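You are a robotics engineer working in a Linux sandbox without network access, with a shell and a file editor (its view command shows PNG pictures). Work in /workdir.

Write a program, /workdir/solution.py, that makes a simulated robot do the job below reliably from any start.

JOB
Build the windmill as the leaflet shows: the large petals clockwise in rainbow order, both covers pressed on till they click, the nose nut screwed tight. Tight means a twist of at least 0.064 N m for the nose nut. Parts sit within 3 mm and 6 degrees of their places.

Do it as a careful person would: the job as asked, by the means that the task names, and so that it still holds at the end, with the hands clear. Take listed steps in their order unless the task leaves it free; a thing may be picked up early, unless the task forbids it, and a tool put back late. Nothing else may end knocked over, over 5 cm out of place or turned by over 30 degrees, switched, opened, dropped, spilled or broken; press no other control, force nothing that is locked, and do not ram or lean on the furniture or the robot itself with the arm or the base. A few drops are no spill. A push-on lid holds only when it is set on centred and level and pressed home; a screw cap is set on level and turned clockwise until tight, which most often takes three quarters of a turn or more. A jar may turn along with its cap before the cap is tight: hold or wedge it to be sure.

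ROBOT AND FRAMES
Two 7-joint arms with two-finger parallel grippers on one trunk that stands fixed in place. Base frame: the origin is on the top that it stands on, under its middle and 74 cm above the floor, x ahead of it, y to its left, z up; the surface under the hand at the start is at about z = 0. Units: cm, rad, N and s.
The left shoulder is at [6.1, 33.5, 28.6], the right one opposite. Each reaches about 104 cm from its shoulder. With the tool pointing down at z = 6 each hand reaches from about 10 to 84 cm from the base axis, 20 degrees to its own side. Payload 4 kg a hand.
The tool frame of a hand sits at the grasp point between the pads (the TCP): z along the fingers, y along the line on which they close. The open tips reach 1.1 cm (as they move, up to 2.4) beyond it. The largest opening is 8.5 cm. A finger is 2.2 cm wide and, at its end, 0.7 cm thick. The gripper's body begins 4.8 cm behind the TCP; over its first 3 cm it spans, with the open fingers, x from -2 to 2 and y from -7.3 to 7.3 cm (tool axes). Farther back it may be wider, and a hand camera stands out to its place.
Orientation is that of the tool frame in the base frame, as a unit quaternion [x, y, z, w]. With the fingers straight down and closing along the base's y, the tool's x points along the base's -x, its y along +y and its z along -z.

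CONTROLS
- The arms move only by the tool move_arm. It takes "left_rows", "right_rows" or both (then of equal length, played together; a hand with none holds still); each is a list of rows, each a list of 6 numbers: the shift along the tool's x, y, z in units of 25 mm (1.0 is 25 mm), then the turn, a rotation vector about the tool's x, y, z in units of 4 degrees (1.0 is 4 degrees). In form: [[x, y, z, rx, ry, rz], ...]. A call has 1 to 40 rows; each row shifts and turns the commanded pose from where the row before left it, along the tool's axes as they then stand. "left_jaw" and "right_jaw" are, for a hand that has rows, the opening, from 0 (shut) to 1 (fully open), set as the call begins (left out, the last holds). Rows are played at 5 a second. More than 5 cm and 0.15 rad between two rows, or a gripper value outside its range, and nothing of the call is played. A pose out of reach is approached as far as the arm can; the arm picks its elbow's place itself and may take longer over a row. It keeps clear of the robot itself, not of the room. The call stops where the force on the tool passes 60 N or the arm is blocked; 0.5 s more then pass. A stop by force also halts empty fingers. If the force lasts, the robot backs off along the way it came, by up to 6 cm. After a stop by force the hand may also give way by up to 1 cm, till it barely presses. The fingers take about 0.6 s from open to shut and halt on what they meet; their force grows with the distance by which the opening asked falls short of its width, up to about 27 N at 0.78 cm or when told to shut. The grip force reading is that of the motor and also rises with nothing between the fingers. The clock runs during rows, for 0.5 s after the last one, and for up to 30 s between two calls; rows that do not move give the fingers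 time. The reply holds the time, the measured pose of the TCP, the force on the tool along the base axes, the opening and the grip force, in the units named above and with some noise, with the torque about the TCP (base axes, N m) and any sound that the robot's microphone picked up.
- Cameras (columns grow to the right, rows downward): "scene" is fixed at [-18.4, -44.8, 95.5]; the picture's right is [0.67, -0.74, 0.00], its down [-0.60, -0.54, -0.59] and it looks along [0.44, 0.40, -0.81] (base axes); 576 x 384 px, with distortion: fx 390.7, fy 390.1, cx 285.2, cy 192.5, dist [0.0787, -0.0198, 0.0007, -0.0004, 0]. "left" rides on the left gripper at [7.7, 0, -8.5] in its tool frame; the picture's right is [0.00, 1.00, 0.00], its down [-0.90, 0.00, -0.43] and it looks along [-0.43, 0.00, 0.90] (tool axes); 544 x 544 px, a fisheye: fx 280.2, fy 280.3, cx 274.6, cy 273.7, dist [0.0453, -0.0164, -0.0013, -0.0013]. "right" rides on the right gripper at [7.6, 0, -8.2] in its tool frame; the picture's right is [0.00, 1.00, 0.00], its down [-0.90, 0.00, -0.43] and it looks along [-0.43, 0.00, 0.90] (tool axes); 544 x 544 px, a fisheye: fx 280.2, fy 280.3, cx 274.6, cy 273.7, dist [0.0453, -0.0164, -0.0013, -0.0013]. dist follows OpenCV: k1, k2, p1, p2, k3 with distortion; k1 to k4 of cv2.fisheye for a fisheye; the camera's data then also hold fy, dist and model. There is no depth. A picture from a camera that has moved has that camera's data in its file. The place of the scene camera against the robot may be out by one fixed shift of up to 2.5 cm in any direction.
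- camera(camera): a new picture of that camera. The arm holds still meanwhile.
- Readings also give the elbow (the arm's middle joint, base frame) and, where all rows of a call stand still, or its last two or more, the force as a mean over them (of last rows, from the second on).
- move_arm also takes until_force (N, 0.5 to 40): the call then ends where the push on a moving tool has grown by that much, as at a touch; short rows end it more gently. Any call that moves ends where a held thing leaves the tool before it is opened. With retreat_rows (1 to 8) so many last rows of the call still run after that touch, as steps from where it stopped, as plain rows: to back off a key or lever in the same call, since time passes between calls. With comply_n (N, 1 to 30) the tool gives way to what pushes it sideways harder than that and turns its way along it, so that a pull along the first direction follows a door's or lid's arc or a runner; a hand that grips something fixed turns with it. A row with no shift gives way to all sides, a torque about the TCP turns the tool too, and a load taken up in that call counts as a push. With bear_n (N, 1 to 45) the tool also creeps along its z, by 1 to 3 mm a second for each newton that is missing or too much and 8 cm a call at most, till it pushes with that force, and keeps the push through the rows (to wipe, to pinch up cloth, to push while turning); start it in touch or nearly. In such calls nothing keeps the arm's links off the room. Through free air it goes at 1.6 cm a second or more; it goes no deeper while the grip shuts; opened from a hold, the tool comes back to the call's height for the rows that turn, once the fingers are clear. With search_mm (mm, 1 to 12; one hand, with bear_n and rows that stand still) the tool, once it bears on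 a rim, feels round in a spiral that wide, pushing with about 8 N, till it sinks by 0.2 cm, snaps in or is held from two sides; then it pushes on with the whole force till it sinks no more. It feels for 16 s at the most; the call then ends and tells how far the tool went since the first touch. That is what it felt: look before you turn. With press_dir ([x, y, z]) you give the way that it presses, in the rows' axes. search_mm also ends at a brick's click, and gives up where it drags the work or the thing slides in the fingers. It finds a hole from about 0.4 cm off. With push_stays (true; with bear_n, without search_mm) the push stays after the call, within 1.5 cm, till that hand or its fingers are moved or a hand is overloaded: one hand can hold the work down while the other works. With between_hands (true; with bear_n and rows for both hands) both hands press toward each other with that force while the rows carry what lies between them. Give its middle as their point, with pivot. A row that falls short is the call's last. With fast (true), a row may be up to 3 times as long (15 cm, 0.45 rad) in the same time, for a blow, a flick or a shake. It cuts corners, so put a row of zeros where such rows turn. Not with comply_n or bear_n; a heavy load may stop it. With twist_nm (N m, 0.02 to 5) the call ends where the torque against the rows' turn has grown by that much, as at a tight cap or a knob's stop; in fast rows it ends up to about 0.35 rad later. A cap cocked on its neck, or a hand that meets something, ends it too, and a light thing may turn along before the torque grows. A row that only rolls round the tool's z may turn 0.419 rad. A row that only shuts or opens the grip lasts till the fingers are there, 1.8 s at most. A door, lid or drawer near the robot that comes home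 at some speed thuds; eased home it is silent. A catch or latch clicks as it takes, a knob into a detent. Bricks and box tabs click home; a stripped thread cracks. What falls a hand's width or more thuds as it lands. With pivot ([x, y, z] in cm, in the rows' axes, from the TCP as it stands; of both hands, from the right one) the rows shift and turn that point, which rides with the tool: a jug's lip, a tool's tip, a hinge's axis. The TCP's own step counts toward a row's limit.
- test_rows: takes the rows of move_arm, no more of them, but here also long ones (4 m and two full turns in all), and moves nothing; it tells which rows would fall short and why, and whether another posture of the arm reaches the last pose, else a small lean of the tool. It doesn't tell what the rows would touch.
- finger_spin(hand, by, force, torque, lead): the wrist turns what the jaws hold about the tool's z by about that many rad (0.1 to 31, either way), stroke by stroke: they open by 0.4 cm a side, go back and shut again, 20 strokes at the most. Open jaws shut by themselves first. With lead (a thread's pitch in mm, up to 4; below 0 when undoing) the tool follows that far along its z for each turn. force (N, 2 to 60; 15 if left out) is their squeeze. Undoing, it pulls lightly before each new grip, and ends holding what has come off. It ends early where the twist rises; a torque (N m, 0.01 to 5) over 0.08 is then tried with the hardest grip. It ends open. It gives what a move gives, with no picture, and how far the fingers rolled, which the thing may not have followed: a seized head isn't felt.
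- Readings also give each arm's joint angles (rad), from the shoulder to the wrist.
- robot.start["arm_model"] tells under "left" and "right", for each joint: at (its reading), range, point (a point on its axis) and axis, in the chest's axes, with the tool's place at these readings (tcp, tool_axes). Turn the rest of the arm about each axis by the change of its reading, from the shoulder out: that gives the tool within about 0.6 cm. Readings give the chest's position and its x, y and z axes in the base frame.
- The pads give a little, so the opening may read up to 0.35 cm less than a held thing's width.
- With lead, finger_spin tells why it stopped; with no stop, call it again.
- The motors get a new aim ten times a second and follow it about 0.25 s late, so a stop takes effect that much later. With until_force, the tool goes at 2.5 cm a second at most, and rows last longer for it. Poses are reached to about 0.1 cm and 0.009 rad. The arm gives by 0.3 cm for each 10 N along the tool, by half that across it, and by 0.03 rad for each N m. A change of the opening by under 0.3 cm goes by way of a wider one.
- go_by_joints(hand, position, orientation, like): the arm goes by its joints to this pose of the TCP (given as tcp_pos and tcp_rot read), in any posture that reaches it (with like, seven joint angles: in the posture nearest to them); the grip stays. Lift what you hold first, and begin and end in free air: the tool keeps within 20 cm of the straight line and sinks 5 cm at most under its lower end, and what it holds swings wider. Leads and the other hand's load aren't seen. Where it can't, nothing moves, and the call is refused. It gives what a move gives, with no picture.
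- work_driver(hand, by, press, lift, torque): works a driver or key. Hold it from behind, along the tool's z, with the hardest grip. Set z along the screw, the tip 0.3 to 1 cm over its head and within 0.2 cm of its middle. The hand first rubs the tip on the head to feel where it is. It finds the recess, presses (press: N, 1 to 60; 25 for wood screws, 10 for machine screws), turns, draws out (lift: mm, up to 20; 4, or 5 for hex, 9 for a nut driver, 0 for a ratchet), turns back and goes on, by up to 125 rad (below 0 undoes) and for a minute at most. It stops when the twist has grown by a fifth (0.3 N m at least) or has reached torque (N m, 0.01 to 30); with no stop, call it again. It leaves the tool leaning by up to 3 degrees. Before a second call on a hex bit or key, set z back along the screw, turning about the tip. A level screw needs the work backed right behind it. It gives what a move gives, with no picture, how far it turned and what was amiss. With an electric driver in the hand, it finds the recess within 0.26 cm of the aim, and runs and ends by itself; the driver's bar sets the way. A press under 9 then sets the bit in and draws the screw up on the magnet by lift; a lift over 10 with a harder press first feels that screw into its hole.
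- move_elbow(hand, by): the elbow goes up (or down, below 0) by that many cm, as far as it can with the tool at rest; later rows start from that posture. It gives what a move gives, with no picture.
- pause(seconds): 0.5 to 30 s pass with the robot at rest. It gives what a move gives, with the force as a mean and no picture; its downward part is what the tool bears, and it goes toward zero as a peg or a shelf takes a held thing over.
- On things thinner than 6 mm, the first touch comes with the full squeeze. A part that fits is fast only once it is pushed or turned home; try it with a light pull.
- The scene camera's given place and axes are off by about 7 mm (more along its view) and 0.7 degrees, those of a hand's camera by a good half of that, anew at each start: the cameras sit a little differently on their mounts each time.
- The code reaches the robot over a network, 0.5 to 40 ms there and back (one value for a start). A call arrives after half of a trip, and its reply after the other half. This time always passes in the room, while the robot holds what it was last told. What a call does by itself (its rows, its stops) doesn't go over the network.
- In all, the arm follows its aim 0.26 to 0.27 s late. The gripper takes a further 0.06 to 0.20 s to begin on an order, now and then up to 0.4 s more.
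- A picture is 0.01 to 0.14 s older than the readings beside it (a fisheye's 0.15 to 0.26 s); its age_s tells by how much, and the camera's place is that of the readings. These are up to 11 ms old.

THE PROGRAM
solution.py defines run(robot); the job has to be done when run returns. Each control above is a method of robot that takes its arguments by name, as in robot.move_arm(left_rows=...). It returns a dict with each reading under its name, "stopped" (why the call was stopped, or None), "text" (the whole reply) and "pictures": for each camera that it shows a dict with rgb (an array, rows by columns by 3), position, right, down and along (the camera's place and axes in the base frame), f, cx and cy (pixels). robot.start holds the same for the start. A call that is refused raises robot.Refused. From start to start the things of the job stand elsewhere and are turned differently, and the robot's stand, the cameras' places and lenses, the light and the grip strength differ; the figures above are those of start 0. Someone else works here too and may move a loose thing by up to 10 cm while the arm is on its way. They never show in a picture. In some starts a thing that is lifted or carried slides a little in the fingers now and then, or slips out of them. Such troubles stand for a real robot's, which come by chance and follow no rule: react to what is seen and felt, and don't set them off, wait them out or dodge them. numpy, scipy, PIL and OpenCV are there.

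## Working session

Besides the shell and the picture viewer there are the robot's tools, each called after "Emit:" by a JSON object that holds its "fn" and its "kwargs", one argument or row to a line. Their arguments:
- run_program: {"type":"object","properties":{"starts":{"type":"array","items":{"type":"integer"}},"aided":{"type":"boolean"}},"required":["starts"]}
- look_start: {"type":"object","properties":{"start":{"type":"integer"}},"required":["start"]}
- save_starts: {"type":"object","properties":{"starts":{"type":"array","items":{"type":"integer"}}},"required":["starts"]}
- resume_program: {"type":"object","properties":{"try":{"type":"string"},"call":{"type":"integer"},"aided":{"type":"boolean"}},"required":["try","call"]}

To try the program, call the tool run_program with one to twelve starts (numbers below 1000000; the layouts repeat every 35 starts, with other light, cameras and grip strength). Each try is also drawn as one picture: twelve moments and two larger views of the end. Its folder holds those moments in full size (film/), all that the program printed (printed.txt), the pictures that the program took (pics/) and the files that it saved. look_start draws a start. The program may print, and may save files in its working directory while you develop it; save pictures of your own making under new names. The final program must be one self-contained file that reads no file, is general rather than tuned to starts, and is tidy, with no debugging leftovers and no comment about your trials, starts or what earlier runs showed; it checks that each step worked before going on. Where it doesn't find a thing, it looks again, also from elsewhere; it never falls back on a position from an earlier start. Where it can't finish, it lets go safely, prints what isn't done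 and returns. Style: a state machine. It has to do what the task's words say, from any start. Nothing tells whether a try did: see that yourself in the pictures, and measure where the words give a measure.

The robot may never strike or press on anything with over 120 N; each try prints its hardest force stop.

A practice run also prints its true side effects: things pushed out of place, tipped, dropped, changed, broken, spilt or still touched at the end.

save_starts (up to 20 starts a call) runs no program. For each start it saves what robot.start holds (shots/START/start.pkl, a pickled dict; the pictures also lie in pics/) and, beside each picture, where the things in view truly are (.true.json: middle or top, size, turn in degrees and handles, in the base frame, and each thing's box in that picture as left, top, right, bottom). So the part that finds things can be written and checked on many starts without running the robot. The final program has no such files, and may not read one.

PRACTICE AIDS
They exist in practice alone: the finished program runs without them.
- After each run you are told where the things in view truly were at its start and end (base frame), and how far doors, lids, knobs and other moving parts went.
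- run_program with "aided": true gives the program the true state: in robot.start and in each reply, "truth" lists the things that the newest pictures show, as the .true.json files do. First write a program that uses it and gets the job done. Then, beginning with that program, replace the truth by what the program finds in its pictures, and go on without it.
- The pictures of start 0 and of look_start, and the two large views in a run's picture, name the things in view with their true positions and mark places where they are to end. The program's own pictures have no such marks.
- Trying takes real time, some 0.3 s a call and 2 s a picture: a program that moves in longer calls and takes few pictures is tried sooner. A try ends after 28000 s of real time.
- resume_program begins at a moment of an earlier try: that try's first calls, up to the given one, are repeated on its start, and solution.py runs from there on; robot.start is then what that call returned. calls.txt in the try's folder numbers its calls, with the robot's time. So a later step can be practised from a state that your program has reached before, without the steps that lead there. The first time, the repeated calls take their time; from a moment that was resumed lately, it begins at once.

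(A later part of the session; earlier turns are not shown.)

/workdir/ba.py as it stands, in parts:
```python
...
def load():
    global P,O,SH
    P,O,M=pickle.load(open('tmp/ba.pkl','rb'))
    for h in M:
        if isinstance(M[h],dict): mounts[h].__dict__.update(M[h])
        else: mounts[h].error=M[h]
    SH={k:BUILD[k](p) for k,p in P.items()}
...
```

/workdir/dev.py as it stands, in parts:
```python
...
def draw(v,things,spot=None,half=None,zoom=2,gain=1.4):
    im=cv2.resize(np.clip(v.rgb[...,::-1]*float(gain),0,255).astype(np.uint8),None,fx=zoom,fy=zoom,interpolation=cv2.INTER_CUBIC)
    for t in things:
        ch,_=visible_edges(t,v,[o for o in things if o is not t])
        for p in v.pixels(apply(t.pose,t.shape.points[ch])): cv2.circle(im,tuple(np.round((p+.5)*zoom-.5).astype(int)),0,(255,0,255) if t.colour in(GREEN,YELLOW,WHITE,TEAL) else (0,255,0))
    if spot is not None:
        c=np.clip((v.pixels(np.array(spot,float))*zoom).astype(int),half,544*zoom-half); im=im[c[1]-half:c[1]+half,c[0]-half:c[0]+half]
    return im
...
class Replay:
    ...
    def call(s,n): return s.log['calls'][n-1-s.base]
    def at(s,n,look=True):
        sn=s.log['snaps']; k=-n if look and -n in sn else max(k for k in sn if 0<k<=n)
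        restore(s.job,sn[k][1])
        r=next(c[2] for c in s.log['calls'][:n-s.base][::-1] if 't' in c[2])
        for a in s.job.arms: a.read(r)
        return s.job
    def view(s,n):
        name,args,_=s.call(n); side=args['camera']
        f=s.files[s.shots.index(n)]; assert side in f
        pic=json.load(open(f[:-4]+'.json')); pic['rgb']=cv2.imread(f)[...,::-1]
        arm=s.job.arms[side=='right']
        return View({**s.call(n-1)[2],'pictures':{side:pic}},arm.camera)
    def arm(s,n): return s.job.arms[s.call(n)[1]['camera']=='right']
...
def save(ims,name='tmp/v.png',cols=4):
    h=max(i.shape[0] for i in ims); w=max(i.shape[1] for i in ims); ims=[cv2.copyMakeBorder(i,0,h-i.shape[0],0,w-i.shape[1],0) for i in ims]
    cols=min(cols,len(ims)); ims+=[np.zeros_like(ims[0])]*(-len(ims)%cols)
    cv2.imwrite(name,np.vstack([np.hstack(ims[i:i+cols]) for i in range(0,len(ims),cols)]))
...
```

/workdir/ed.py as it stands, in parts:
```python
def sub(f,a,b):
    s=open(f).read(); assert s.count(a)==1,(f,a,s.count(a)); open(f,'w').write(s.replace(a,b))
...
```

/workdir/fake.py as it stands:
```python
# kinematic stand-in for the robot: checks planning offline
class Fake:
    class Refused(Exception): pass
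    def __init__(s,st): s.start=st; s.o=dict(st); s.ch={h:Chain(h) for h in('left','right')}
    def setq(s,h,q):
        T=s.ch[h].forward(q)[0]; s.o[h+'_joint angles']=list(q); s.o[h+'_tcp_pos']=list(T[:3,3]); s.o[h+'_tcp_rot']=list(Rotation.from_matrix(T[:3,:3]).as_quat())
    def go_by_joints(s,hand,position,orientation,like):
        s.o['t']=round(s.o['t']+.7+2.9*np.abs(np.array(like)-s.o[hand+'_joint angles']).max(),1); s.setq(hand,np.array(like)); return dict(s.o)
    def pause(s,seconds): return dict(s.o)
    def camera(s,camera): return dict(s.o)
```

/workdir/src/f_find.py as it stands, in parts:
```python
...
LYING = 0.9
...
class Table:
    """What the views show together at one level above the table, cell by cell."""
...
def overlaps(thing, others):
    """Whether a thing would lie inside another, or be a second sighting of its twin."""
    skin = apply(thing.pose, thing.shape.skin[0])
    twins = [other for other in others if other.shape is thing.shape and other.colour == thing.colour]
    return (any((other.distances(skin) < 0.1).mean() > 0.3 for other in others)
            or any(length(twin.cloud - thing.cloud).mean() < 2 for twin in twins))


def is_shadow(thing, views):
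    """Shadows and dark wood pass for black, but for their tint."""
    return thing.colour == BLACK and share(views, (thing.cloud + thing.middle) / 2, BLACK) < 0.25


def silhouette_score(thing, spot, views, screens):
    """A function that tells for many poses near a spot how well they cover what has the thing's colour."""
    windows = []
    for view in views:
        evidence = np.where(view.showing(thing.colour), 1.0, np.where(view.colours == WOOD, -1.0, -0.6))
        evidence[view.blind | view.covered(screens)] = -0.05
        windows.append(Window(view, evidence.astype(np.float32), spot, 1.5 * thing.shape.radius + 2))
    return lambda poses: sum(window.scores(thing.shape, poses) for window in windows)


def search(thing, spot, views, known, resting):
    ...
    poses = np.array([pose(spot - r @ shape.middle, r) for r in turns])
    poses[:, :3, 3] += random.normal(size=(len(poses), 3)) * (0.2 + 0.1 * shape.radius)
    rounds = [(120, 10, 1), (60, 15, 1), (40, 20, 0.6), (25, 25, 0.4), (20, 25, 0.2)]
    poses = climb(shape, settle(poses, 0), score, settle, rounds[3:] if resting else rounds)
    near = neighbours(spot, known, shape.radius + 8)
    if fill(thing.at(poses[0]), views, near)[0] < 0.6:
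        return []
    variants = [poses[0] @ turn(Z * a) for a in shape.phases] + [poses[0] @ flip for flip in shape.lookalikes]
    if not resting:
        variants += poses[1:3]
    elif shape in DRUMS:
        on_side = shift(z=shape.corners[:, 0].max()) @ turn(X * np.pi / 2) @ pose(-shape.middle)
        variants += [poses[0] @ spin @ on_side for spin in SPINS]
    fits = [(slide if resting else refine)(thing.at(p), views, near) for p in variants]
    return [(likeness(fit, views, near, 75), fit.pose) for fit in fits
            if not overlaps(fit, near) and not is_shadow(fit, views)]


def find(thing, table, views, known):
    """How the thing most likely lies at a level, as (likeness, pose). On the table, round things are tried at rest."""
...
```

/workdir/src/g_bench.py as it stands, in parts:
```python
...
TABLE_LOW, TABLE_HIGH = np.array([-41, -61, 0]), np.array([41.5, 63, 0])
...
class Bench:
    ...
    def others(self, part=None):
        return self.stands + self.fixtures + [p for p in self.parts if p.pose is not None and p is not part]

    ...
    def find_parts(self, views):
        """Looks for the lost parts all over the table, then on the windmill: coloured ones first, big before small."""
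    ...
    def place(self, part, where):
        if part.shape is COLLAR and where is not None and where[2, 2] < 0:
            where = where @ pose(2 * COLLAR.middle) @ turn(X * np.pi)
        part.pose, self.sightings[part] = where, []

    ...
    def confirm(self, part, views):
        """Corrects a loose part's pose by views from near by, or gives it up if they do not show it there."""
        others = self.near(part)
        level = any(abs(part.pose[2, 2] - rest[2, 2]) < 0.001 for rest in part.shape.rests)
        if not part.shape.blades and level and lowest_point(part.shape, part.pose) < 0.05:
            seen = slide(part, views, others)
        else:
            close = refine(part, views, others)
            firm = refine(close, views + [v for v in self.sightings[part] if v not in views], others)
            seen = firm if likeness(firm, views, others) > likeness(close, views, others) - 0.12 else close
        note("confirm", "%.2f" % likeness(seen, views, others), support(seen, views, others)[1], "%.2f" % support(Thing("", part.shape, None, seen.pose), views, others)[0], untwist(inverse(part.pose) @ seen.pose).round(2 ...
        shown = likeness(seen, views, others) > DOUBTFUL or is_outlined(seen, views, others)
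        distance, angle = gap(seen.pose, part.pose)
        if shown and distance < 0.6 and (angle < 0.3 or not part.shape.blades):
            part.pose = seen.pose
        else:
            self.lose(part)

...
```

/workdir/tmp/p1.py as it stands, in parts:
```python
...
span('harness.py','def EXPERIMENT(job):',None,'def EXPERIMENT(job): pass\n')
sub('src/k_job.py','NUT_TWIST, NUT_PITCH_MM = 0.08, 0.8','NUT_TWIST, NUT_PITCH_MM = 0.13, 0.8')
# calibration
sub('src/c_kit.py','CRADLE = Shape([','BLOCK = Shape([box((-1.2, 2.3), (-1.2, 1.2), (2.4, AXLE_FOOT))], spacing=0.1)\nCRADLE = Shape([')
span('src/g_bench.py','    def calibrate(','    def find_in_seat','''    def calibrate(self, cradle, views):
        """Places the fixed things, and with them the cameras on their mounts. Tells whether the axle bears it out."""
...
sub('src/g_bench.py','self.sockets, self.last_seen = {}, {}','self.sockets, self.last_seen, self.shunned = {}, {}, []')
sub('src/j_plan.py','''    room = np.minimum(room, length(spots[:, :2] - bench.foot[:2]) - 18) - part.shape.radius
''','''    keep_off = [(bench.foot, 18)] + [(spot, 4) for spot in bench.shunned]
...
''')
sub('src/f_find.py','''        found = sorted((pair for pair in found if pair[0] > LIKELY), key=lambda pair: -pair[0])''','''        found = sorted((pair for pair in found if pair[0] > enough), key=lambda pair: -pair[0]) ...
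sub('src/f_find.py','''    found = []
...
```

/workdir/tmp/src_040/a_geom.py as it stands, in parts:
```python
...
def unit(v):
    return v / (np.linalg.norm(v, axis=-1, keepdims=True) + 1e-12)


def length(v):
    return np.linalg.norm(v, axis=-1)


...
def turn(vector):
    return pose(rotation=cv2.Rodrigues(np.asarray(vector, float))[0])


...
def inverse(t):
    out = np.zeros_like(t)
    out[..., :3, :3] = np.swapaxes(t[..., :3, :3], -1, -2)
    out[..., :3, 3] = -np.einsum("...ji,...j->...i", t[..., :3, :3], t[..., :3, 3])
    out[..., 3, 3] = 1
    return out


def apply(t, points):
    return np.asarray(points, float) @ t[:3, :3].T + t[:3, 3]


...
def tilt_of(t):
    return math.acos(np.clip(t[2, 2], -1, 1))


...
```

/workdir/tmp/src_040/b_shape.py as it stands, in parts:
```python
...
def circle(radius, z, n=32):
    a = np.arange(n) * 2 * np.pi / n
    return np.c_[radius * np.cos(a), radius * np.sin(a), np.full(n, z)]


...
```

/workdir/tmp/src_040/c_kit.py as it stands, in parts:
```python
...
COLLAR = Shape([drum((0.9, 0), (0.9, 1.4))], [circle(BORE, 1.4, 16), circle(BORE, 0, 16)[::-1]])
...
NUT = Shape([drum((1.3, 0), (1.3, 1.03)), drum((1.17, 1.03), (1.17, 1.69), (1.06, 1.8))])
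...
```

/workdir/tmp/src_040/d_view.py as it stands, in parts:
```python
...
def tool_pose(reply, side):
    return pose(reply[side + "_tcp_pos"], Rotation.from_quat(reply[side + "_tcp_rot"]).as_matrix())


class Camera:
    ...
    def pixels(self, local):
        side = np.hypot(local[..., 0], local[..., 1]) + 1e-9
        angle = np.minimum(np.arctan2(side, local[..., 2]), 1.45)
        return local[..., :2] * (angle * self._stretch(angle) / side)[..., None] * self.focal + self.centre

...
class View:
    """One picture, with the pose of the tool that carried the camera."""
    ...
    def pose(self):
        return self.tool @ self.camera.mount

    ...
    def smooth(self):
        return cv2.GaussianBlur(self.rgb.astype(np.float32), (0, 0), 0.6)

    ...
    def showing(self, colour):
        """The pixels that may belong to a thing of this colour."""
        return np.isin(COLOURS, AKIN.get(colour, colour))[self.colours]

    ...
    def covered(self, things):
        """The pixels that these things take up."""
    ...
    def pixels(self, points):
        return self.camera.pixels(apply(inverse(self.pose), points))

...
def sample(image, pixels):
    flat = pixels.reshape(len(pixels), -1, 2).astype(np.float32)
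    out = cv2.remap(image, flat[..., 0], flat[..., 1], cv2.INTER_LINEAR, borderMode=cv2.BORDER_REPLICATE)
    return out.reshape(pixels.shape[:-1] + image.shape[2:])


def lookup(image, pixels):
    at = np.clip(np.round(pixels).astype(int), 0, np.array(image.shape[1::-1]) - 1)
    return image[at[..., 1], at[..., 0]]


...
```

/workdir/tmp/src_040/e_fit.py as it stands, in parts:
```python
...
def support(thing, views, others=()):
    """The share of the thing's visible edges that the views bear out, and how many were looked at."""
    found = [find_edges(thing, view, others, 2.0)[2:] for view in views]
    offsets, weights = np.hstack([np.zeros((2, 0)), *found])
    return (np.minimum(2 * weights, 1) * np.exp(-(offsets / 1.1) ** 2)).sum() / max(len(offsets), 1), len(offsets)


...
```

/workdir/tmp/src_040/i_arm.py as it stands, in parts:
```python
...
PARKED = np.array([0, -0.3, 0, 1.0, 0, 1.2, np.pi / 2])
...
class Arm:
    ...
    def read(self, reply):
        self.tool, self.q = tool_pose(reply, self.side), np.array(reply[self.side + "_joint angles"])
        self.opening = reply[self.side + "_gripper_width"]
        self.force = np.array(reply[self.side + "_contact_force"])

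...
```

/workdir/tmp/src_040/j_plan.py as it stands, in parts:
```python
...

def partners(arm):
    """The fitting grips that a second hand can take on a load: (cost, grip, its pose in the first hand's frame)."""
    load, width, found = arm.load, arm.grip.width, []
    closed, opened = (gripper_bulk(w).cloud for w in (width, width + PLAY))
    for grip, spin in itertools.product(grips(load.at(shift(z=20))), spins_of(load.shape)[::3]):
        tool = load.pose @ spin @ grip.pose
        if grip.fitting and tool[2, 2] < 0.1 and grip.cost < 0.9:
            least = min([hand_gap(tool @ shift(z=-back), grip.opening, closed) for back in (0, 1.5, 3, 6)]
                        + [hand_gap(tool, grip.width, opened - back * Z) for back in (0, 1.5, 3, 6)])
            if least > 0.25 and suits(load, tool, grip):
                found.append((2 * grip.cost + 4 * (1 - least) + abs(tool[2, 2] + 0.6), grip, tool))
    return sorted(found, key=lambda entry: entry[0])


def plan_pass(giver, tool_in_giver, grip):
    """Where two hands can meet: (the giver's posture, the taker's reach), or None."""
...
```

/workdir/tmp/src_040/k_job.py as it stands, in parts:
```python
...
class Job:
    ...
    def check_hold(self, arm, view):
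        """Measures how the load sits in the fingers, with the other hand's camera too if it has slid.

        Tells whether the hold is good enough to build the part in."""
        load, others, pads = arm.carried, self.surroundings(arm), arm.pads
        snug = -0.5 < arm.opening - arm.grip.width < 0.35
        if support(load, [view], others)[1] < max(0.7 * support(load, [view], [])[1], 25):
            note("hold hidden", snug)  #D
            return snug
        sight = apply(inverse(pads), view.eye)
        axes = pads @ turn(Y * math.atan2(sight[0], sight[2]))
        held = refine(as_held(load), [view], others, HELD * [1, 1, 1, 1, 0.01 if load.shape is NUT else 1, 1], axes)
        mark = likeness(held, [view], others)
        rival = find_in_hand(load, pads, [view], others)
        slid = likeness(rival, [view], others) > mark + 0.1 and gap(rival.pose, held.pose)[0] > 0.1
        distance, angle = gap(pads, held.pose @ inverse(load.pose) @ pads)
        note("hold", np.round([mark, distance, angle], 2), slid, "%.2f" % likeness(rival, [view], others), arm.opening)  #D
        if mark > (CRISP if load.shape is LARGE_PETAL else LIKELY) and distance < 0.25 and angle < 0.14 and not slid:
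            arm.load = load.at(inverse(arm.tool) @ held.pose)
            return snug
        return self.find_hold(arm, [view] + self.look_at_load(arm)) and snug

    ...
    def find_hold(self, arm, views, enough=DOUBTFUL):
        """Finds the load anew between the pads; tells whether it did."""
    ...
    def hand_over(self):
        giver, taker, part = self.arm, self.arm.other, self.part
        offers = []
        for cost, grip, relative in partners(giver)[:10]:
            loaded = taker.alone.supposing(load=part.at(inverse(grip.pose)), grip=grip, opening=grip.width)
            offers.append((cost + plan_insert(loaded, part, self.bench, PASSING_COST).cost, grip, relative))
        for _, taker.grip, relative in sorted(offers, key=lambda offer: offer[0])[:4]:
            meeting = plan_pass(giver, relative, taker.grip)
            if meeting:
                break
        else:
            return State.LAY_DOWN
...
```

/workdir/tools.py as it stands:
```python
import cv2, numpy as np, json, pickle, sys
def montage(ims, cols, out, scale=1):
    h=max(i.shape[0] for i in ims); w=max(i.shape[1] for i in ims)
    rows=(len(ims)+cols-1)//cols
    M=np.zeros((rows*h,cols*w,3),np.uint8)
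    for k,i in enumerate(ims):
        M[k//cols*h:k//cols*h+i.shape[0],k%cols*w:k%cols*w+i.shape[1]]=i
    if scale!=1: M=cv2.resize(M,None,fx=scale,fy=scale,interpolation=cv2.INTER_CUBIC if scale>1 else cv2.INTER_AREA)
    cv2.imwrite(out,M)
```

```bash
cd /workdir; python3 summ.py 042 | grep -v "refused\|thread \[-\?0\.[1-9]\|hub 0.2" | awk '/start58/{s=1} /start59/{s=0} !s'; awk -F'[][ ]' '$2>=760' runs/042_start58/notes.txt | grep -v refused | cut -c1-200
```

```text
== 042_start54
70 gate 11.64 [0. 0.] STOP6 [-0.11 -0.05 11.63 0. -0. -0. ] <collar left>
89 confirm 0.28 197 0.84 [-0. -0.01 -0.01 -0.01 -0. -0. ] <small petal 2 clearing right>
168 gate 10.24 [0. 0.] STOP5 [-0.05 -0.11 10.19 0. -0. -0.01] <large hub right>
180 PLAN red petal  right cost 26.6 w 1.17 dir [-0.59 -0. 0.81] [ 24. -14. 1.] <red petal right>
362 hub 0.19 0.0 0.79 0.79 <blue petal left>
509 confirm 0.29 289 0.75 [-0. -0.04 0.01 0.01 0. 0.02] <small petal 1 right>
529 find_hold 2 0.60 [ 0.05 -0.02 0.3 0.02 0.09 -0.01] 
710 find_hold 2 0.58 [-0.24 -0.05 -0.07 -0.03 0.09 -0.01] <small cover right>
763 thread [0. 0.] STOP9 [ 0.02 -0.1 0.42 0. -0. -0. ] 
799 real 2485 cpu 126 MB 373 
== 042_start55
162 hub 0.82 -0.087 0.55 1.07 <large hub right>
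335 PLAN purple petal  left cost 24.0 w 1.17 dir [-0.95 -0. 0.31] [ 6. 23. 1.] <purple petal left>
519 find_hold 2 0.62 [-0.04 -0.02 0.16 0.04 0.02 0.02] <small petal 1 right>
738 thread [0. 0.7] STOP6 [ 0.38 0.67 1.03 -0. -0. -0. ] <nose nut right>
744 thread [0. 0.] STOP11 [-0. -0.02 0.43 0. 0. -0. ] 
775 real 2500 cpu 127 MB 395 
== 042_start56
95 ! move_arm ['stopped in row 3 (right hand): the held thing left the tool; the commanded pose is now the measured one'] <green petal clearing right>
95 TROUBLE it has slipped out of the fingers 
105 found green petal [ 58.709 -16.257 1.128] 0.68 
213 confirm 0.41 403 0.82 [ 0.02 0.02 0.03 0. 0.01 -0. ] <orange petal left>
250 seated? orange petal 0.05 127 [-0.05 0. 0.05] [-0.01 0.01 -0. ] 
392 hub 0.11 0.0 1.18 1.18 <purple petal left>
444 press 10 11.04 [-0.1 0.1 -0.4] <large cover left>
446 press 18 10.6 [-0.6 -0.4 -0.2] snap 
501 TROUBLE the fingers did not close on it as they should <small petal 1 left>
513 find_hold 2 0.33 [ 0.3 1.03 0.1 -0.11 0.35 0.09] 
513 find_hold 2 0.16 [-0.66 0.92 -0.03 -0.06 0.36 0.22] 
513 find_hold 2 0.63 [ 0.62 -0.13 -0.31 -0.03 0.24 0.01] 
525 find_hold 2 0.60 [ 0.18 0.06 -0.06 0.03 0. 0.01] 
530 ! move_arm ['stopped in row 12 (right hand): the held thing left the tool; the commanded pose is now the measured one'] 
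530 TROUBLE it has slipped out of the fingers 
538 find_hold 2 0.33 [ 0.08 0.71 0.28 -0.15 -0.37 0.2 ] 
538 find_hold 2 0.16 [ 0.4 -0.15 -0.28 0.2 0.16 0.02] 
538 find_hold 2 0.58 [ 0.58 -0.01 0.3 -0.01 -0.44 0.06] 
550 find_hold 2 0.66 [ 0.12 0.03 0.47 -0.22 -0.01 -0. ] 
571 rest False [-0.04 0.07 -0.04 -0. 0. -0. ] 
584 hub 0.0 0.0 0.55 0.55 
584 found small petal 1 [ 37.055 -34.395 1.369] 1.41 
614 find_hold 2 0.60 [ 0.06 0.01 0.33 0.02 -0. 0.03] <small petal 1 left>
845 thread [0. 0.] STOP9 [-0.04 0.05 0.53 0. 0. -0. ] 
879 real 2823 cpu 139 MB 349 
== 042_start57
127 gate 10.24 [0. 0.] STOP5 [-0.08 0.02 10.24 0. 0. 0. ] <large hub right>
669 thread [ 0.68 -0.18] STOP4 [ 0.64 -0.18 1.05 -0. -0. -0. ] <nose nut right>
674 thread [0. 0.] STOP9 [ 0.06 -0.05 0.45 -0. -0. -0. ] 
711 real 2323 cpu 135 MB 347 
== 042_start59
402 hub 0.41 -0.0 1.37 1.48 <purple petal right>
742 thread [0. 0.] STOP10 [ 0.06 -0.02 0.43 -0.01 0. -0. ] 
773 real 2475 cpu 128 MB 365 
[763 1266] PLAN nose nut  right cost 15.3 w 2.6 dir [-0. -0. -1.] [ 7. 11. 1.]
[771 1277] confirm 0.66 235 0.65 [-0. 0.11 0.09 0.02 0.02 -0. ]
[777 1283] shut 2.53 of 2.6
[781 1287] hold [0.47 0.08 0. ] True 0.57 2.53
[787 1298] find_hold 2 0.53 [-0.02 0.01 -0.04 0.03 -0.05 0. ]
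[787 1298] HAND_OVER
[787 1298] LAY_DOWN
[787 1298] rest? [17. -1.] 0 9.9 15.1
[787 1298] rest? [ 29. -10.] 0 11.1 15.0
[787 1298] rest? [17. -1.] 0 11.9 15.1
[787 1298] rest? [ 29. -10.] 0 13.2 15.0
[787 1298] rest? [20. 35.] 0 13.9 15.4
[787 1298] rest? [17. -1.] 0 14.4 15.1
[787 1298] rest? [ 29. -10.] 0 17.0 15.0
[787 1298] rest? [20. 35.] 0 17.9 15.4
[787 1298] rest? [17. -1.] 0 17.9 15.1
[787 1298] rest? [ 29. -10.] 0 19.1 15.0
[787 1298] rest? [17. -1.] 0 20.0 15.1
[787 1298] rest? [ 29. -10.] 0 21.5 15.0
[790 1315] rest True [ 0.02 -0.04 -0.1 -0. -0. -0. ]
[794 1319] PLAN nose nut  left cost 15.1 w 2.6 dir [-0. -0. -1.] [17. -1. 1.]
[805 1337] confirm 0.60 238 0.63 [ 0.15 -0.15 -0. -0. 0. -0.04]
[809 1342] shut 2.55 of 2.6
[813 1346] hold [0.4 0.01 0. ] True 0.62 2.55
[819 1359] find_hold 2 0.58 [-0.09 0. 0.14 -0. -0.07 -0. ]
[819 1359] HAND_OVER
[819 1359] LAY_DOWN
[819 1359] rest? [17. -1.] 0 8.8 14.9
[819 1359] rest? [ 29. -10.] 0 9.4 14.9
[819 1359] rest? [ 17. -19.] 0 9.8 14.9
[819 1359] rest? [17. -1.] 0 10.9 14.9
[819 1359] rest? [ 29. -10.] 0 11.7 14.9
[819 1359] rest? [ 17. -19.] 0 12.0 14.9
[819 1359] rest? [41. 44.] 0 14.4 15.0
[819 1359] rest? [17. -1.] 0 14.8 14.9
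[819 1359] rest? [32. 53.] 0 15.0 15.6
[819 1359] rest? [ 29. -10.] 0 15.4 14.9
[819 1359] rest? [ 17. -19.] 0 15.8 14.9
[819 1359] rest? [41. 44.] 0 16.5 15.0
[823 1375] rest True [-0.01 -0.09 0.01 0.01 -0. 0. ]
[827 1379] PLAN nose nut  right cost 16.8 w 2.6 dir [ 0.5 -0. -0.87] [17. -1. 1.]
[838 1397] confirm 0.62 142 0.56 [ 0.05 -0.01 0. 0. 0. 0.04]
[842 1402] shut 2.55 of 2.6
[846 1406] hold [0.58 0.02 0. ] True 0.95 2.55
[852 1416] find_hold 2 0.49 [ 0.06 -0.03 -0.02 -0.01 -0.02 -0. ]
[852 1416] HAND_OVER
[863 1443] find_hold 2 0.55 [-0.25 0.08 0.41 0.08 -0. 0.06]
[868 1449] shut 2.55 of 2.6
[874 1459] hold [0.24 0.02 0. ] True 0.51 2.55
[880 1471] find_hold 2 0.49 [-0.03 -0.01 0.21 0.01 -0.27 0. ]
[880 1471] LAY_DOWN
[880 1471] rest? [ 32. -31.] 120 1.5 1.6
[886 1486] rest True [-0.09 -0.01 0.55 -0.01 0. -0.01]
[886 1486] TROUBLE it has met something above the table
[886 1486] RECOVER
[890 1489] hold [0.49 0.05 0. ] False 0.53 2.53
[890 1489] INSERT
[893 1496] hold [0.4 0.01 0. ] True 0.51 2.53
[897 1507] find_hold 2 0.52 [-0.25 -0. 0.07 0.01 0.57 -0. ]
[897 1507] TROUBLE it sits badly in the fingers
[897 1507] RECOVER
[901 1511] hold [0.54 0.01 0. ] False 0.53 2.53
[901 1511] LAY_DOWN
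[901 1511] rest? [17. -1.] 150 3.3 1.5
[907 1528] rest True [-0.05 0.01 0.44 0. -0. 0. ]
[911 1532] SEARCH
[920 1549] hub 0.5 0.012 1.07 1.27
[920 1549] in seat? [0. 0. 0. 0. 0. 0. 0. 0.]
[920 1549] found nose nut [16.994 -0.926 1.338] 0.07
[920 1549] PLAN nose nut  right cost 2.1 w 2.6 dir [-0. -0. 1.] [17. -1. 1.]
[930 1570] confirm 0.55 294 0.62 [ 0.03 -0.03 -0.01 -0.04 -0.02 0.05]
[934 1575] shut 2.58 of 2.6
[938 1579] hold [0.31 0.02 0. ] True 0.64 2.58
[947 1602] find_hold 2 0.54 [-0.13 0. 0.27 0.03 0.16 -0. ]
[947 1602] LAY_DOWN
[947 1602] rest? [17. -1.] -60 0.8 1.7
[953 1614] rest True [-0.09 -0.05 0.33 0. 0. -0. ]
[957 1619] stop
[957 1619] real 2617 cpu 167 MB 365
```

```bash
cd /workdir && grep -n "nut\|TROUBLE\|found" runs/042_start58/notes.txt | head; cat > tmp/t53.py <<'E'
exec(open('dev.py').read())
rp=Replay('042_start58')
last=None
for k in sorted(rp.log['snaps'],key=abs):
    p=rp.log['snaps'][k][1]['parts'][-1]
    s=None if p is None else str((apply(p,NUT.middle).round(2),round(tilt_of(p),2)))
    if s!=last: print(k,s)
    last=s
print([n for n in rp.shots if n>760])
ims=[]
for n in [n for n in rp.shots if n>763][:24]:
    job=rp.at(n); v=rp.view(n); nut=job.bench.parts[-1]
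    th=[a.carried for a in job.arms if a.load] or ([nut] if nut.pose is not None else [])
    if not th: continue
    im=draw(v,th,th[0].middle,130,3,1.3).copy(); cv2.putText(im,str(n),(5,20),0,.6,(0,0,0),2); ims.append(im)
save(ims,cols=6)
E
python3 tmp/t53.py
```

```text
235:[706 1160] TROUBLE it has slipped out of the fingers
240:[715 1178] found small cover [ 26.588 -14.327 0.75 ] 0.0
259:[763 1266] PLAN nose nut  right cost 15.3 w 2.6 dir [-0. -0. -1.] [ 7. 11. 1.]
279:[794 1319] PLAN nose nut  left cost 15.1 w 2.6 dir [-0. -0. -1.] [17. -1. 1.]
299:[827 1379] PLAN nose nut  right cost 16.8 w 2.6 dir [ 0.5 -0. -0.87] [17. -1. 1.]
312:[886 1486] TROUBLE it has met something above the table
318:[897 1507] TROUBLE it sits badly in the fingers
327:[920 1549] found nose nut [16.994 -0.926 1.338] 0.07
328:[920 1549] PLAN nose nut  right cost 2.1 w 2.6 dir [-0. -0. 1.] [17. -1. 1.]
34 (array([ 7.24, 11.06,  0.8 ]), 3.02)
779 None
-794 (array([17.04, -0.98,  0.91]), 3.14)
811 None
-827 (array([16.94, -0.92,  0.91]), 3.13)
844 None
920 (array([16.99, -0.93,  1.34]), 0.07)
936 None
[763, 768, 771, 781, 785, 794, 802, 805, 813, 817, 827, 835, 838, 846, 850, 861, 863, 874, 878, 890, 893, 896, 901, 911, 914, 917, 920, 927, 930, 938, 943, 957]
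```

View /workdir/tmp/v.png

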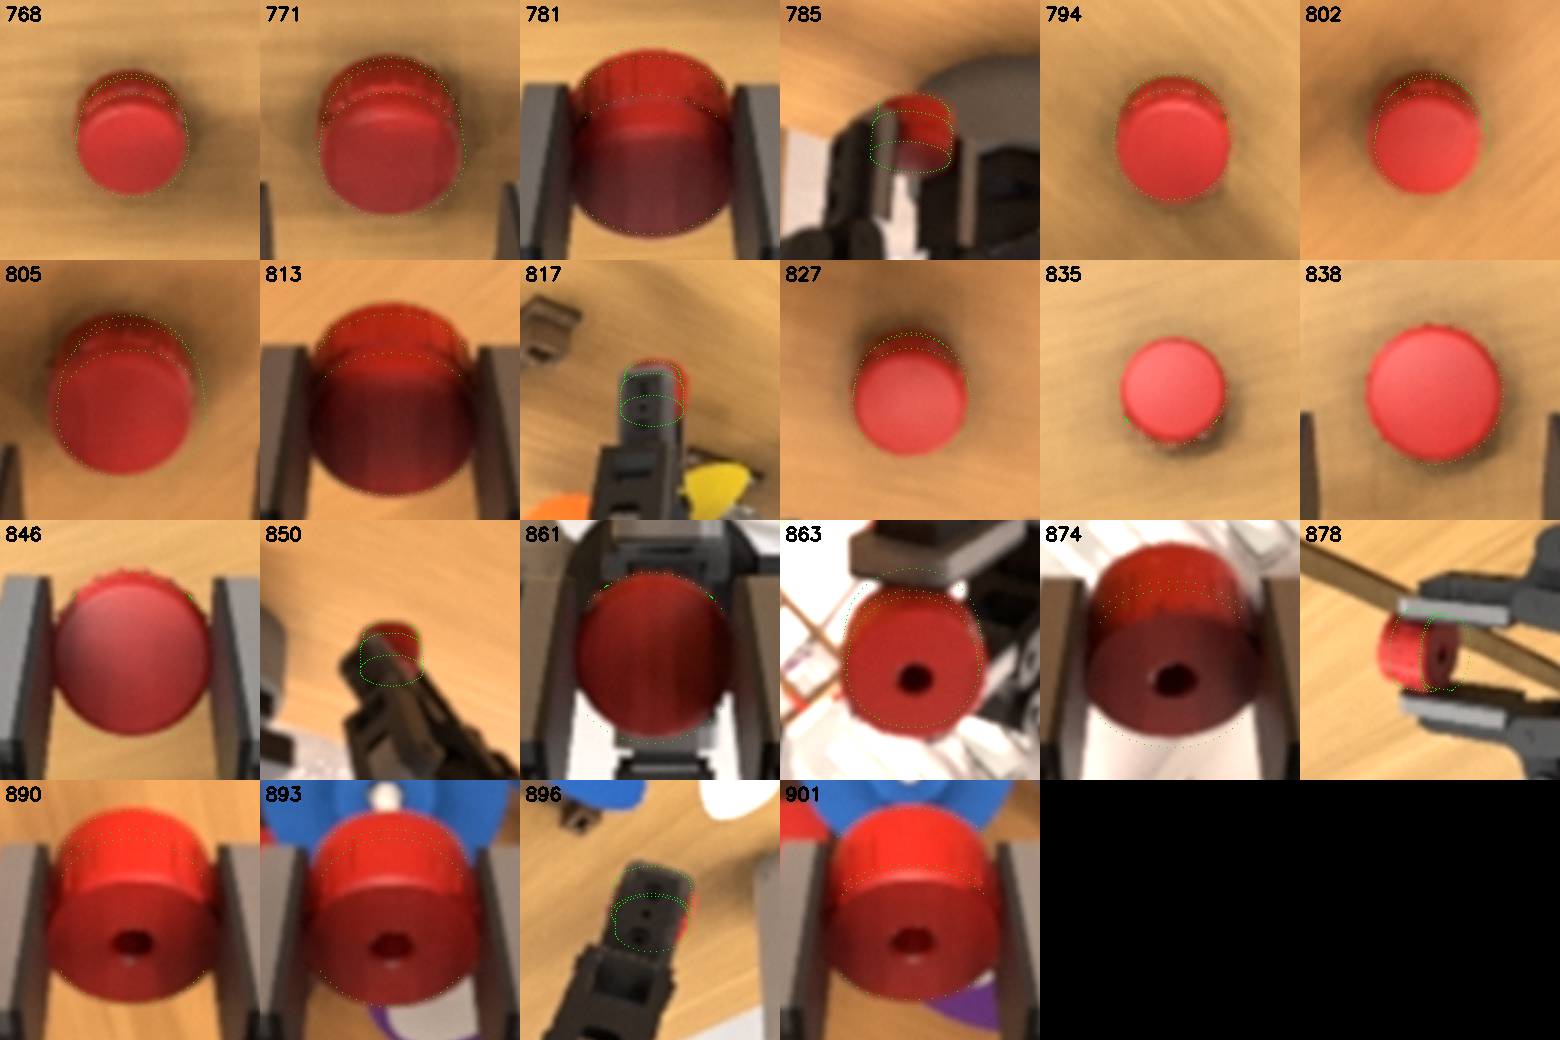

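```bash
cd /workdir && cat src/d_view.py | sed -n 60,158p; grep -n "lookalikes\|self.rests\|phases" src/b_shape.py; cat > tmp/t54.py <<'E'
exec(open('dev.py').read())
rp=Replay('042_start58')
for n in (787,819):
    sn=rp.log['snaps']; job=rp.at(n-2); a=job.arm
    views=[rp.view(n-6),rp.view(n-2)]
    print(len(partners(a)),end=' '); job.find_hold(a,views); ps=partners(a); print(len(ps))
    a.other.q=PARKED
    for c,g,rel in ps[:4]: print(c,rel[:3,2],plan_pass(a,rel,g) is not None)
OVER=pose(2*NUT.middle)@turn(X*np.pi)
def ratio(nut,v,others):
    facing=-unit(v.eye-nut.pose[:3,3])@nut.pose[:3,2]
    inner,ring=(v.pixels(apply(nut.pose,p)) for p in (np.r_[circle(.15,0,6),circle(.4,0,12)],circle(.8,0,12)))
    if facing<.2 or lookup(v.blind|v.covered(others),np.r_[inner,ring]).any(): return None
    red=v.smooth[...,0]
    return sample(red,inner).min()/np.percentile(sample(red,ring),25),facing,length(v.eye-nut.middle)
for run in sorted(glob.glob('runs/04[12]*')):
    rp=Replay(run[5:]); out=[]
    for n in rp.shots:
        try: job=rp.at(max(n,min(k for k in rp.log['snaps'] if k>0)))
        except Exception: continue
        nut=job.bench.parts[-1]; a=rp.arm(n)
        th=[x.carried for x in job.arms if x.load and x.load.shape is NUT] or ([nut] if nut.pose is not None else [])
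        if not th or length(tool_pose(rp.call(n-1)[2],a.side)[:3,3]-th[0].middle)>40: continue
        v=rp.view(n)
        for t in (th[0],th[0].at(th[0].pose@OVER)):
            r=ratio(t,v,job.bench.others(nut)+[a.other.gripper])
            if r: out.append((n,*np.round(r,2)))
    if run.endswith('58'): print([tuple(map(float,o)) for o in out if o[0]>760 or o[0]<40])
    print(run,len(out),[tuple(map(float,o)) for o in sorted(out,key=lambda o:o[1])[:3]])
E
python3 tmp/t54.py
```

```text
        angle = bent
        for _ in range(6):
            angle = bent / self._stretch(angle)
        return np.concatenate([flat * (np.sin(angle) / bent)[..., None], np.cos(angle)[..., None]], -1)

    def inside(self, pixels, border=4):
        square = ((pixels > border) & (pixels < self.size - border)).all(-1)
        return square & (length((pixels - self.centre) / self.focal) < 1.13)


class View:
    """One picture, with the pose of the tool that carried the camera."""

    def __init__(self, reply, camera):
        picture = reply["pictures"][camera.side]
        u, _, vt = np.linalg.svd(np.array([picture["right"], picture["down"], picture["along"]], float).T)
        self.camera = camera
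        self.tool = pose(reply[camera.side + "_tcp_pos"], u @ vt @ CAMERA_AXES[:3, :3].T)
        self.opening = reply[camera.side + "_gripper_width"]
        self.rgb = np.asarray(picture["rgb"])
        self.masks = {}

    @property
    def pose(self):
        return self.tool @ self.camera.mount

    @property
    def eye(self):
        return self.pose[:3, 3]

    @property
    @lru_cache(maxsize=14)
    def smooth(self):
        return cv2.GaussianBlur(self.rgb.astype(np.float32), (0, 0), 0.6)

    @cached_property
    def colours(self):
        logs = np.log((self.smooth + 8) / (self.camera.wood + 8))
        tint = np.clip(np.round((logs[..., ::2] - logs[..., 1:2] + 2) * 100), 0, 400).astype(int)
        colours = tint_table()[tint[..., 0], tint[..., 1]]
        colours[(colours == WOOD) & (logs[..., 1] < -0.2) & (tint[..., 1] > 208)] = BROWN
        colours[(colours == WHITE) & (logs[..., 1] < -0.35)] = BLACK
        wooden = colours == WOOD
        if wooden.any():
            colours[wooden & (logs[..., 1] > np.percentile(logs[wooden, 1], 70) + 0.25)] = GLARE
        return colours

    def showing(self, colour):
        """The pixels that may belong to a thing of this colour."""
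        return np.isin(COLOURS, AKIN.get(colour, colour))[self.colours]

    def silhouette(self, shape, place, grow=0):
        mask = np.zeros(self.rgb.shape[:2], np.uint8)
        outlines = [self.pixels(apply(place, blade)) for blade in shape.blades]
        outlines += [cv2.convexHull(self.pixels(apply(place, f)).astype(np.float32))[:, 0] for f in shape.frames]
        for outline in outlines:
            cv2.fillPoly(mask, [np.round(outline * 8).astype(np.int32)], 1, shift=3)
        return grown(mask, grow)

    def covered(self, things):
        """The pixels that these things take up."""
        bits = np.packbits(np.zeros(self.rgb.shape[:2], bool), axis=1)
        for thing in things:
            key = thing.shape, thing.pose.round(1).tobytes()
            if key not in self.masks:
                self.masks[key] = np.packbits(self.silhouette(thing.shape, thing.pose, 1), axis=1)
            bits |= self.masks[key]
        return np.unpackbits(bits, axis=1, count=self.rgb.shape[1]).view(bool)

    @cached_property
    def blind(self):
        """The pixels outside the lens or on the camera's own gripper."""
        return self.silhouette(gripper_in_view(self.opening), self.tool, 3) | ~self.camera.inside(self.camera.grid)

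    def pixels(self, points):
        return self.camera.pixels(apply(inverse(self.pose), points))

    def rays(self, pixels):
        return self.camera.rays(pixels) @ self.pose[:3, :3].T

    def on_level(self, pixels, z):
        rays, eye = self.rays(pixels), self.eye
        return eye + rays * ((z - eye[2]) / np.minimum(rays[..., 2], -1e-3))[..., None]


def sample(image, pixels):
    flat = pixels.reshape(len(pixels), -1, 2).astype(np.float32)
    out = cv2.remap(image, flat[..., 0], flat[..., 1], cv2.INTER_LINEAR, borderMode=cv2.BORDER_REPLICATE)
    return out.reshape(pixels.shape[:-1] + image.shape[2:])


def lookup(image, pixels):
    at = np.clip(np.round(pixels).astype(int), 0, np.array(image.shape[1::-1]) - 1)
    return image[at[..., 1], at[..., 0]]


def grown(mask, by):
    disc = cv2.getStructuringElement(cv2.MORPH_ELLIPSE, (2 * abs(by) + 1,) * 2)
    return (cv2.dilate if by > 0 else cv2.erode)(mask.astype(np.uint8), disc) > 0
59:    Its lookalikes are the turns that leave a blade's outline as it is."""
62:        self.rests = [turn(Y * rad(pitch)) @ turn(X * rad(roll)) for pitch, roll in rests]
64:        self.phases = np.arange(0, 2 * np.pi / sectors - 1e-6, rad(10)) if sectors else [0.0]
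85:        self.lookalikes = [pose(c) @ turn(X * np.pi) @ pose(-c) for c in centres]
0     find_hold 2 0.53 [-0.02  0.01 -0.04  0.03 -0.05  0.  ]
0
0     find_hold 2 0.58 [-0.09 -0.01  0.15  0.   -0.07  0.  ]
0
runs/041_start49 54 [(722.0, 0.98, 0.84, 15.5), (139.0, 1.0, 0.91, 16.64), (384.0, 1.0, 0.57, 44.7)]
runs/041_start50 10 [(258.0, 1.0, 0.76, 22.63), (261.0, 1.0, 0.78, 17.79), (271.0, 1.01, 0.91, 21.64)]
runs/041_start51 27 [(526.0, 1.0, 0.68, 41.18), (743.0, 1.0, 0.65, 43.09), (763.0, 1.0, 0.91, 20.18)]
runs/041_start52 40 [(869.0, 0.96, 0.83, 14.33), (201.0, 0.98, 0.93, 14.56), (828.0, 0.99, 0.87, 21.56)]
runs/041_start53 46 [(714.0, 0.99, 0.84, 14.97), (414.0, 1.0, 0.9, 21.74), (417.0, 1.0, 0.84, 17.16)]
runs/042_start54 58 [(29.0, 1.0, 0.95, 38.69), (178.0, 1.0, 0.81, 30.94), (213.0, 1.0, 0.35, 38.76)]
runs/042_start55 43 [(106.0, 0.99, 0.71, 21.24), (717.0, 0.99, 0.86, 15.71), (109.0, 1.0, 0.6, 18.28)]
runs/042_start56 53 [(389.0, 0.97, 0.49, 46.37), (213.0, 1.0, 0.25, 27.48), (235.0, 1.0, 0.52, 37.3)]
runs/042_start57 41 [(453.0, 0.94, 0.51, 35.18), (31.0, 1.0, 0.84, 28.99), (122.0, 1.0, 0.85, 36.25)]
[(10.0, 1.02, 0.79, 42.97), (16.0, 1.01, 0.6, 35.39), (28.0, 1.02, 0.82, 41.68), (31.0, 1.03, 0.43, 45.24), (768.0, 1.0, 0.92, 20.09), (771.0, 1.01, 0.85, 15.68), (781.0, 1.12, 0.78, 13.09), (794.0, 1.01, 0.93, 19.17), (802.0, 1.01, 0.92, 19.87), (805.0, 1.0, 0.86, 15.32), (813.0, 1.05, 0.79, 12.82), (827.0, 1.05, 0.94, 19.12), (835.0, 1.01, 0.99, 20.61), (838.0, 1.01, 1.0, 16.16), (846.0, 1.05, 0.99, 13.73), (874.0, 0.28, 0.76, 12.27), (890.0, 0.41, 0.92, 12.47)]
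runs/042_start58 45 [(874.0, 0.28, 0.76, 12.27), (890.0, 0.41, 0.92, 12.47), (329.0, 1.0, 0.48, 36.62)]
runs/042_start59 21 [(726.0, 0.99, 0.78, 13.35), (150.0, 1.0, 0.43, 47.09), (604.0, 1.0, 0.84, 21.21)]
```

```bash
cd /workdir && sed -n 54,90p src/b_shape.py; cat > tmp/e1.py <<'E'
from ed import *
f='src/f_find.py'
sub(f,'''def silhouette_score(''','''def is_reversed(thing, views):
    """Whether a nut is the other way up. Its ends have much the same outline, but only one has the dark bore."""
    if thing.shape is not NUT:
        return False
    ends, votes = ((thing.pose, -1), (thing.pose @ NUT.turned_over, 1)), 0.0
    for view, (end, sign) in itertools.product(views, ends):
        core, bore, ring = (view.pixels(apply(end, circle(radius, 0, 12))) for radius in (0.15, 0.4, 0.85))
        sight, red = apply(inverse(end), view.eye), view.smooth[..., 0]
        if unit(sight)[2] < -0.3 and lookup(view.showing(RED) & ~view.blind, ring).all():
            darkest = sample(red, np.r_[core, bore]).min() / max(np.percentile(sample(red, ring), 25), 1)
            votes += sign * max(0.88 - darkest, -0.1) * -sight[2] / length(sight) ** 3
    return votes > 0


def silhouette_score(''')
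sub(f,'''    if not resting:
        variants += poses[1:3]
''','''    if shape is NUT:
        variants.append(poses[0] @ NUT.turned_over)
    if not resting:
        variants += poses[1:3]
''')
sub(f,"if not overlaps(fit, near) and not is_shadow(fit, views)]","if not (overlaps(fit, near) or is_shadow(fit, views) or is_reversed(fit, views))]")
g='src/g_bench.py'
sub(g,"where = where @ pose(2 * COLLAR.middle) @ turn(X * np.pi)","where = where @ COLLAR.turned_over")
sub(g,"(angle < 0.3 or not part.shape.blades):","(angle < 0.3 or not part.shape.blades) and not is_reversed(seen, views):")
k='src/k_job.py'
sub(k,'''        if support(load, [view], others)[1] < max(''','''        if is_reversed(load, [view]):
            arm.load = load.at(arm.load.pose @ NUT.turned_over)
            return False
        if support(load, [view], others)[1] < max(''')
sub(k,"in partners(giver)[:10]:","in partners(giver, in_hand=True)[:10]:")
j='src/j_plan.py'
sub(j,"def partners(arm):","def partners(arm, in_hand=False):")
sub(j,"if least > 0.25 and suits","if least > (0.12 if in_hand else 0.25) and suits")
b='src/b_shape.py'
sub(b,'''        self.lookalikes =''','''        self.turned_over = pose(self.middle) @ turn(X * np.pi) @ pose(-self.middle)
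        self.lookalikes =''')
E
PYTHONPATH=. python3 tmp/e1.py; cat > tmp/t54.py <<'E'
exec(open('dev.py').read())
print(NUT.middle,COLLAR.middle)
rp=Replay('042_start58')
for n in (787,819):
    sn=rp.log['snaps']; job=rp.at(n-2); a=job.arm
    views=[rp.view(n-6),rp.view(n-2)]
    print(len(partners(a,True)),end=' '); job.find_hold(a,views); ps=partners(a,True); print(len(ps))
    a.other.q=PARKED
    for c,g,rel in ps[:4]: print(c,rel[:3,2],plan_pass(a,rel,g) is not None)
for n in [n for n in rp.shots if n>763]:
    job=rp.at(n); nut=job.bench.parts[-1]
    th=[a.carried for a in job.arms if a.load] or ([nut] if nut.pose is not None else [])
    if th: print(n,bool(is_reversed(th[0],[rp.view(n)])),end='; ')
job=rp.at(920); b=job.bench; nut=b.parts[-1]; b.find_parts([rp.view(n) for n in (914,917,920)]); print(nut.middle,tilt_of(nut.pose))
for run in sorted(glob.glob('runs/04[12]*')):
    rp=Replay(run[5:]); k=min(k for k in rp.log['snaps'] if k>0)
    job=rp.at(k,False); b=job.bench; nut=b.parts[-1]
    views=[View(rp.log['start'],a.camera) for a in job.arms]+[rp.view(n) for n in rp.shots if n<=k]
    table=Table(views,b.foot+TABLE_LOW,b.foot+TABLE_HIGH,LYING,[b.leaflet]+b.stands)
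    m,p=find(nut,table,views,b.others(nut)); print(run,round(m,2),nut.at(p).middle,tilt_of(p))
E
python3 tmp/t54.py
```

```text
class Shape:
    """solids: convex point sets. rims: outlines of holes. blades: outlines of thin sheets.

    sectors: how often it repeats round its axis. rests: pitch and roll, in degrees, as it lies on a table.
    Its lookalikes are the turns that leave a blade's outline as it is."""

    def __init__(self, solids, rims=(), blades=(), spacing=0.14, sectors=None, rests=((0, 0), (0, 90), (0, 180))):
        self.rests = [turn(Y * rad(pitch)) @ turn(X * rad(roll)) for pitch, roll in rests]
        self.solids, self.blades = list(solids), list(blades)
        self.phases = np.arange(0, 2 * np.pi / sectors - 1e-6, rad(10)) if sectors else [0.0]
        self.hulls = [ConvexHull(s) for s in self.solids + [s for b in blades for s in slabs(b)]]
        planes = [np.unique(h.equations.round(5), axis=0) for h in self.hulls]
        self.planes = np.concatenate(planes)
        self.first_plane = np.cumsum([0] + [len(p) for p in planes[:-1]])
        edges = [list(hull_edges(h)) for h in self.hulls[:len(solids)]]
        edges += [list(ring_edges(r, False)) for r in rims] + [list(ring_edges(b, True)) for b in blades]
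        owner = np.repeat(np.arange(len(edges)), [len(group) for group in edges])
        a, b, n1, n2, outward, sharp = (np.array(column) for column in zip(*itertools.chain(*edges)))
        counts = np.maximum(1, np.round(length(b - a) / spacing)).astype(int)
        which = np.repeat(np.arange(len(a)), counts)
        along = np.concatenate([(np.arange(c) + 0.5) / c for c in counts])
        self.points = a[which] + (b - a)[which] * along[:, None]
        self.tangents, self.normals = unit(b - a)[which], (n1[which], n2[which])
        self.outward, self.sharp = outward[which], sharp[which]
        self.frames = [np.r_[s, self.points[owner[which] == k]] for k, s in enumerate(self.solids)]
        corners = np.concatenate(self.solids + self.blades)
        self.corners = corners[ConvexHull(corners).vertices]
        self.middle = (corners.min(0) + corners.max(0)) / 2
        self.radius = length(corners - self.middle).max()
        centres = [blade.mean(0) for blade in blades]
        self.lookalikes = [pose(c) @ turn(X * np.pi) @ pose(-c) for c in centres]

    def hits(self, eye, points, short=0.0):
        """Whether the lines from the eye to the points, less a last bit, pass through the shape."""
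        far, rays = length(points - eye), unit(points - eye)
        near = length(np.cross(rays, self.middle - eye)) < self.radius
[0.  0.  0.9] [0.  0.  0.7]
2     find_hold 2 0.53 [-0.02  0.01 -0.04  0.03 -0.05  0.  ]
2
3.4628357829439524 [ 0.053  0.031 -0.998] True
3.4628357829439533 [ 0.053  0.031 -0.998] True
2     find_hold 2 0.58 [-0.09 -0.01  0.15  0.   -0.07  0.  ]
2
3.688473078549764 [ 0.07   0.    -0.998] True
3.688473078549765 [ 0.07   0.    -0.998] True
768 True; 771 True; 781 True; 785 False; 794 True; 802 True; 805 True; 813 True; 817 False; 827 True; 835 True; 838 True; 846 True; 850 False; 861 True; 863 True; 874 False; 878 False; 890 True; 893 True; 896 False; 901 True; 927 True; 930 True; 938 False; 943 False; [16.995 -0.926  0.9  ] 3.141592653589793
runs/041_start49 0.6 [ 49.98  -10.291   0.9  ] 0.0
runs/041_start50 0.51 [  8.731 -12.54    0.9  ] 0.0
runs/041_start51 0.63 [ 14.692 -10.422   0.9  ] 0.0
runs/041_start52 0.61 [ 36.304 -24.951   0.9  ] 0.0
runs/041_start53 0.62 [ 20.239 -11.943   0.9  ] 0.0
runs/042_start54 0.67 [ 22.818 -27.339   0.9  ] 0.0
runs/042_start55 0.63 [ 38.787 -17.535   0.9  ] 0.0
runs/042_start56 0.67 [9.519 1.266 0.9  ] 0.0
runs/042_start57 0.71 [ 50.744 -12.904   0.9  ] 0.0
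runs/042_start58 0.53 [ 7.1   11.038  0.9  ] 0.0
runs/042_start59 0.69 [ 50.594 -37.195   0.9  ] 0.0
```

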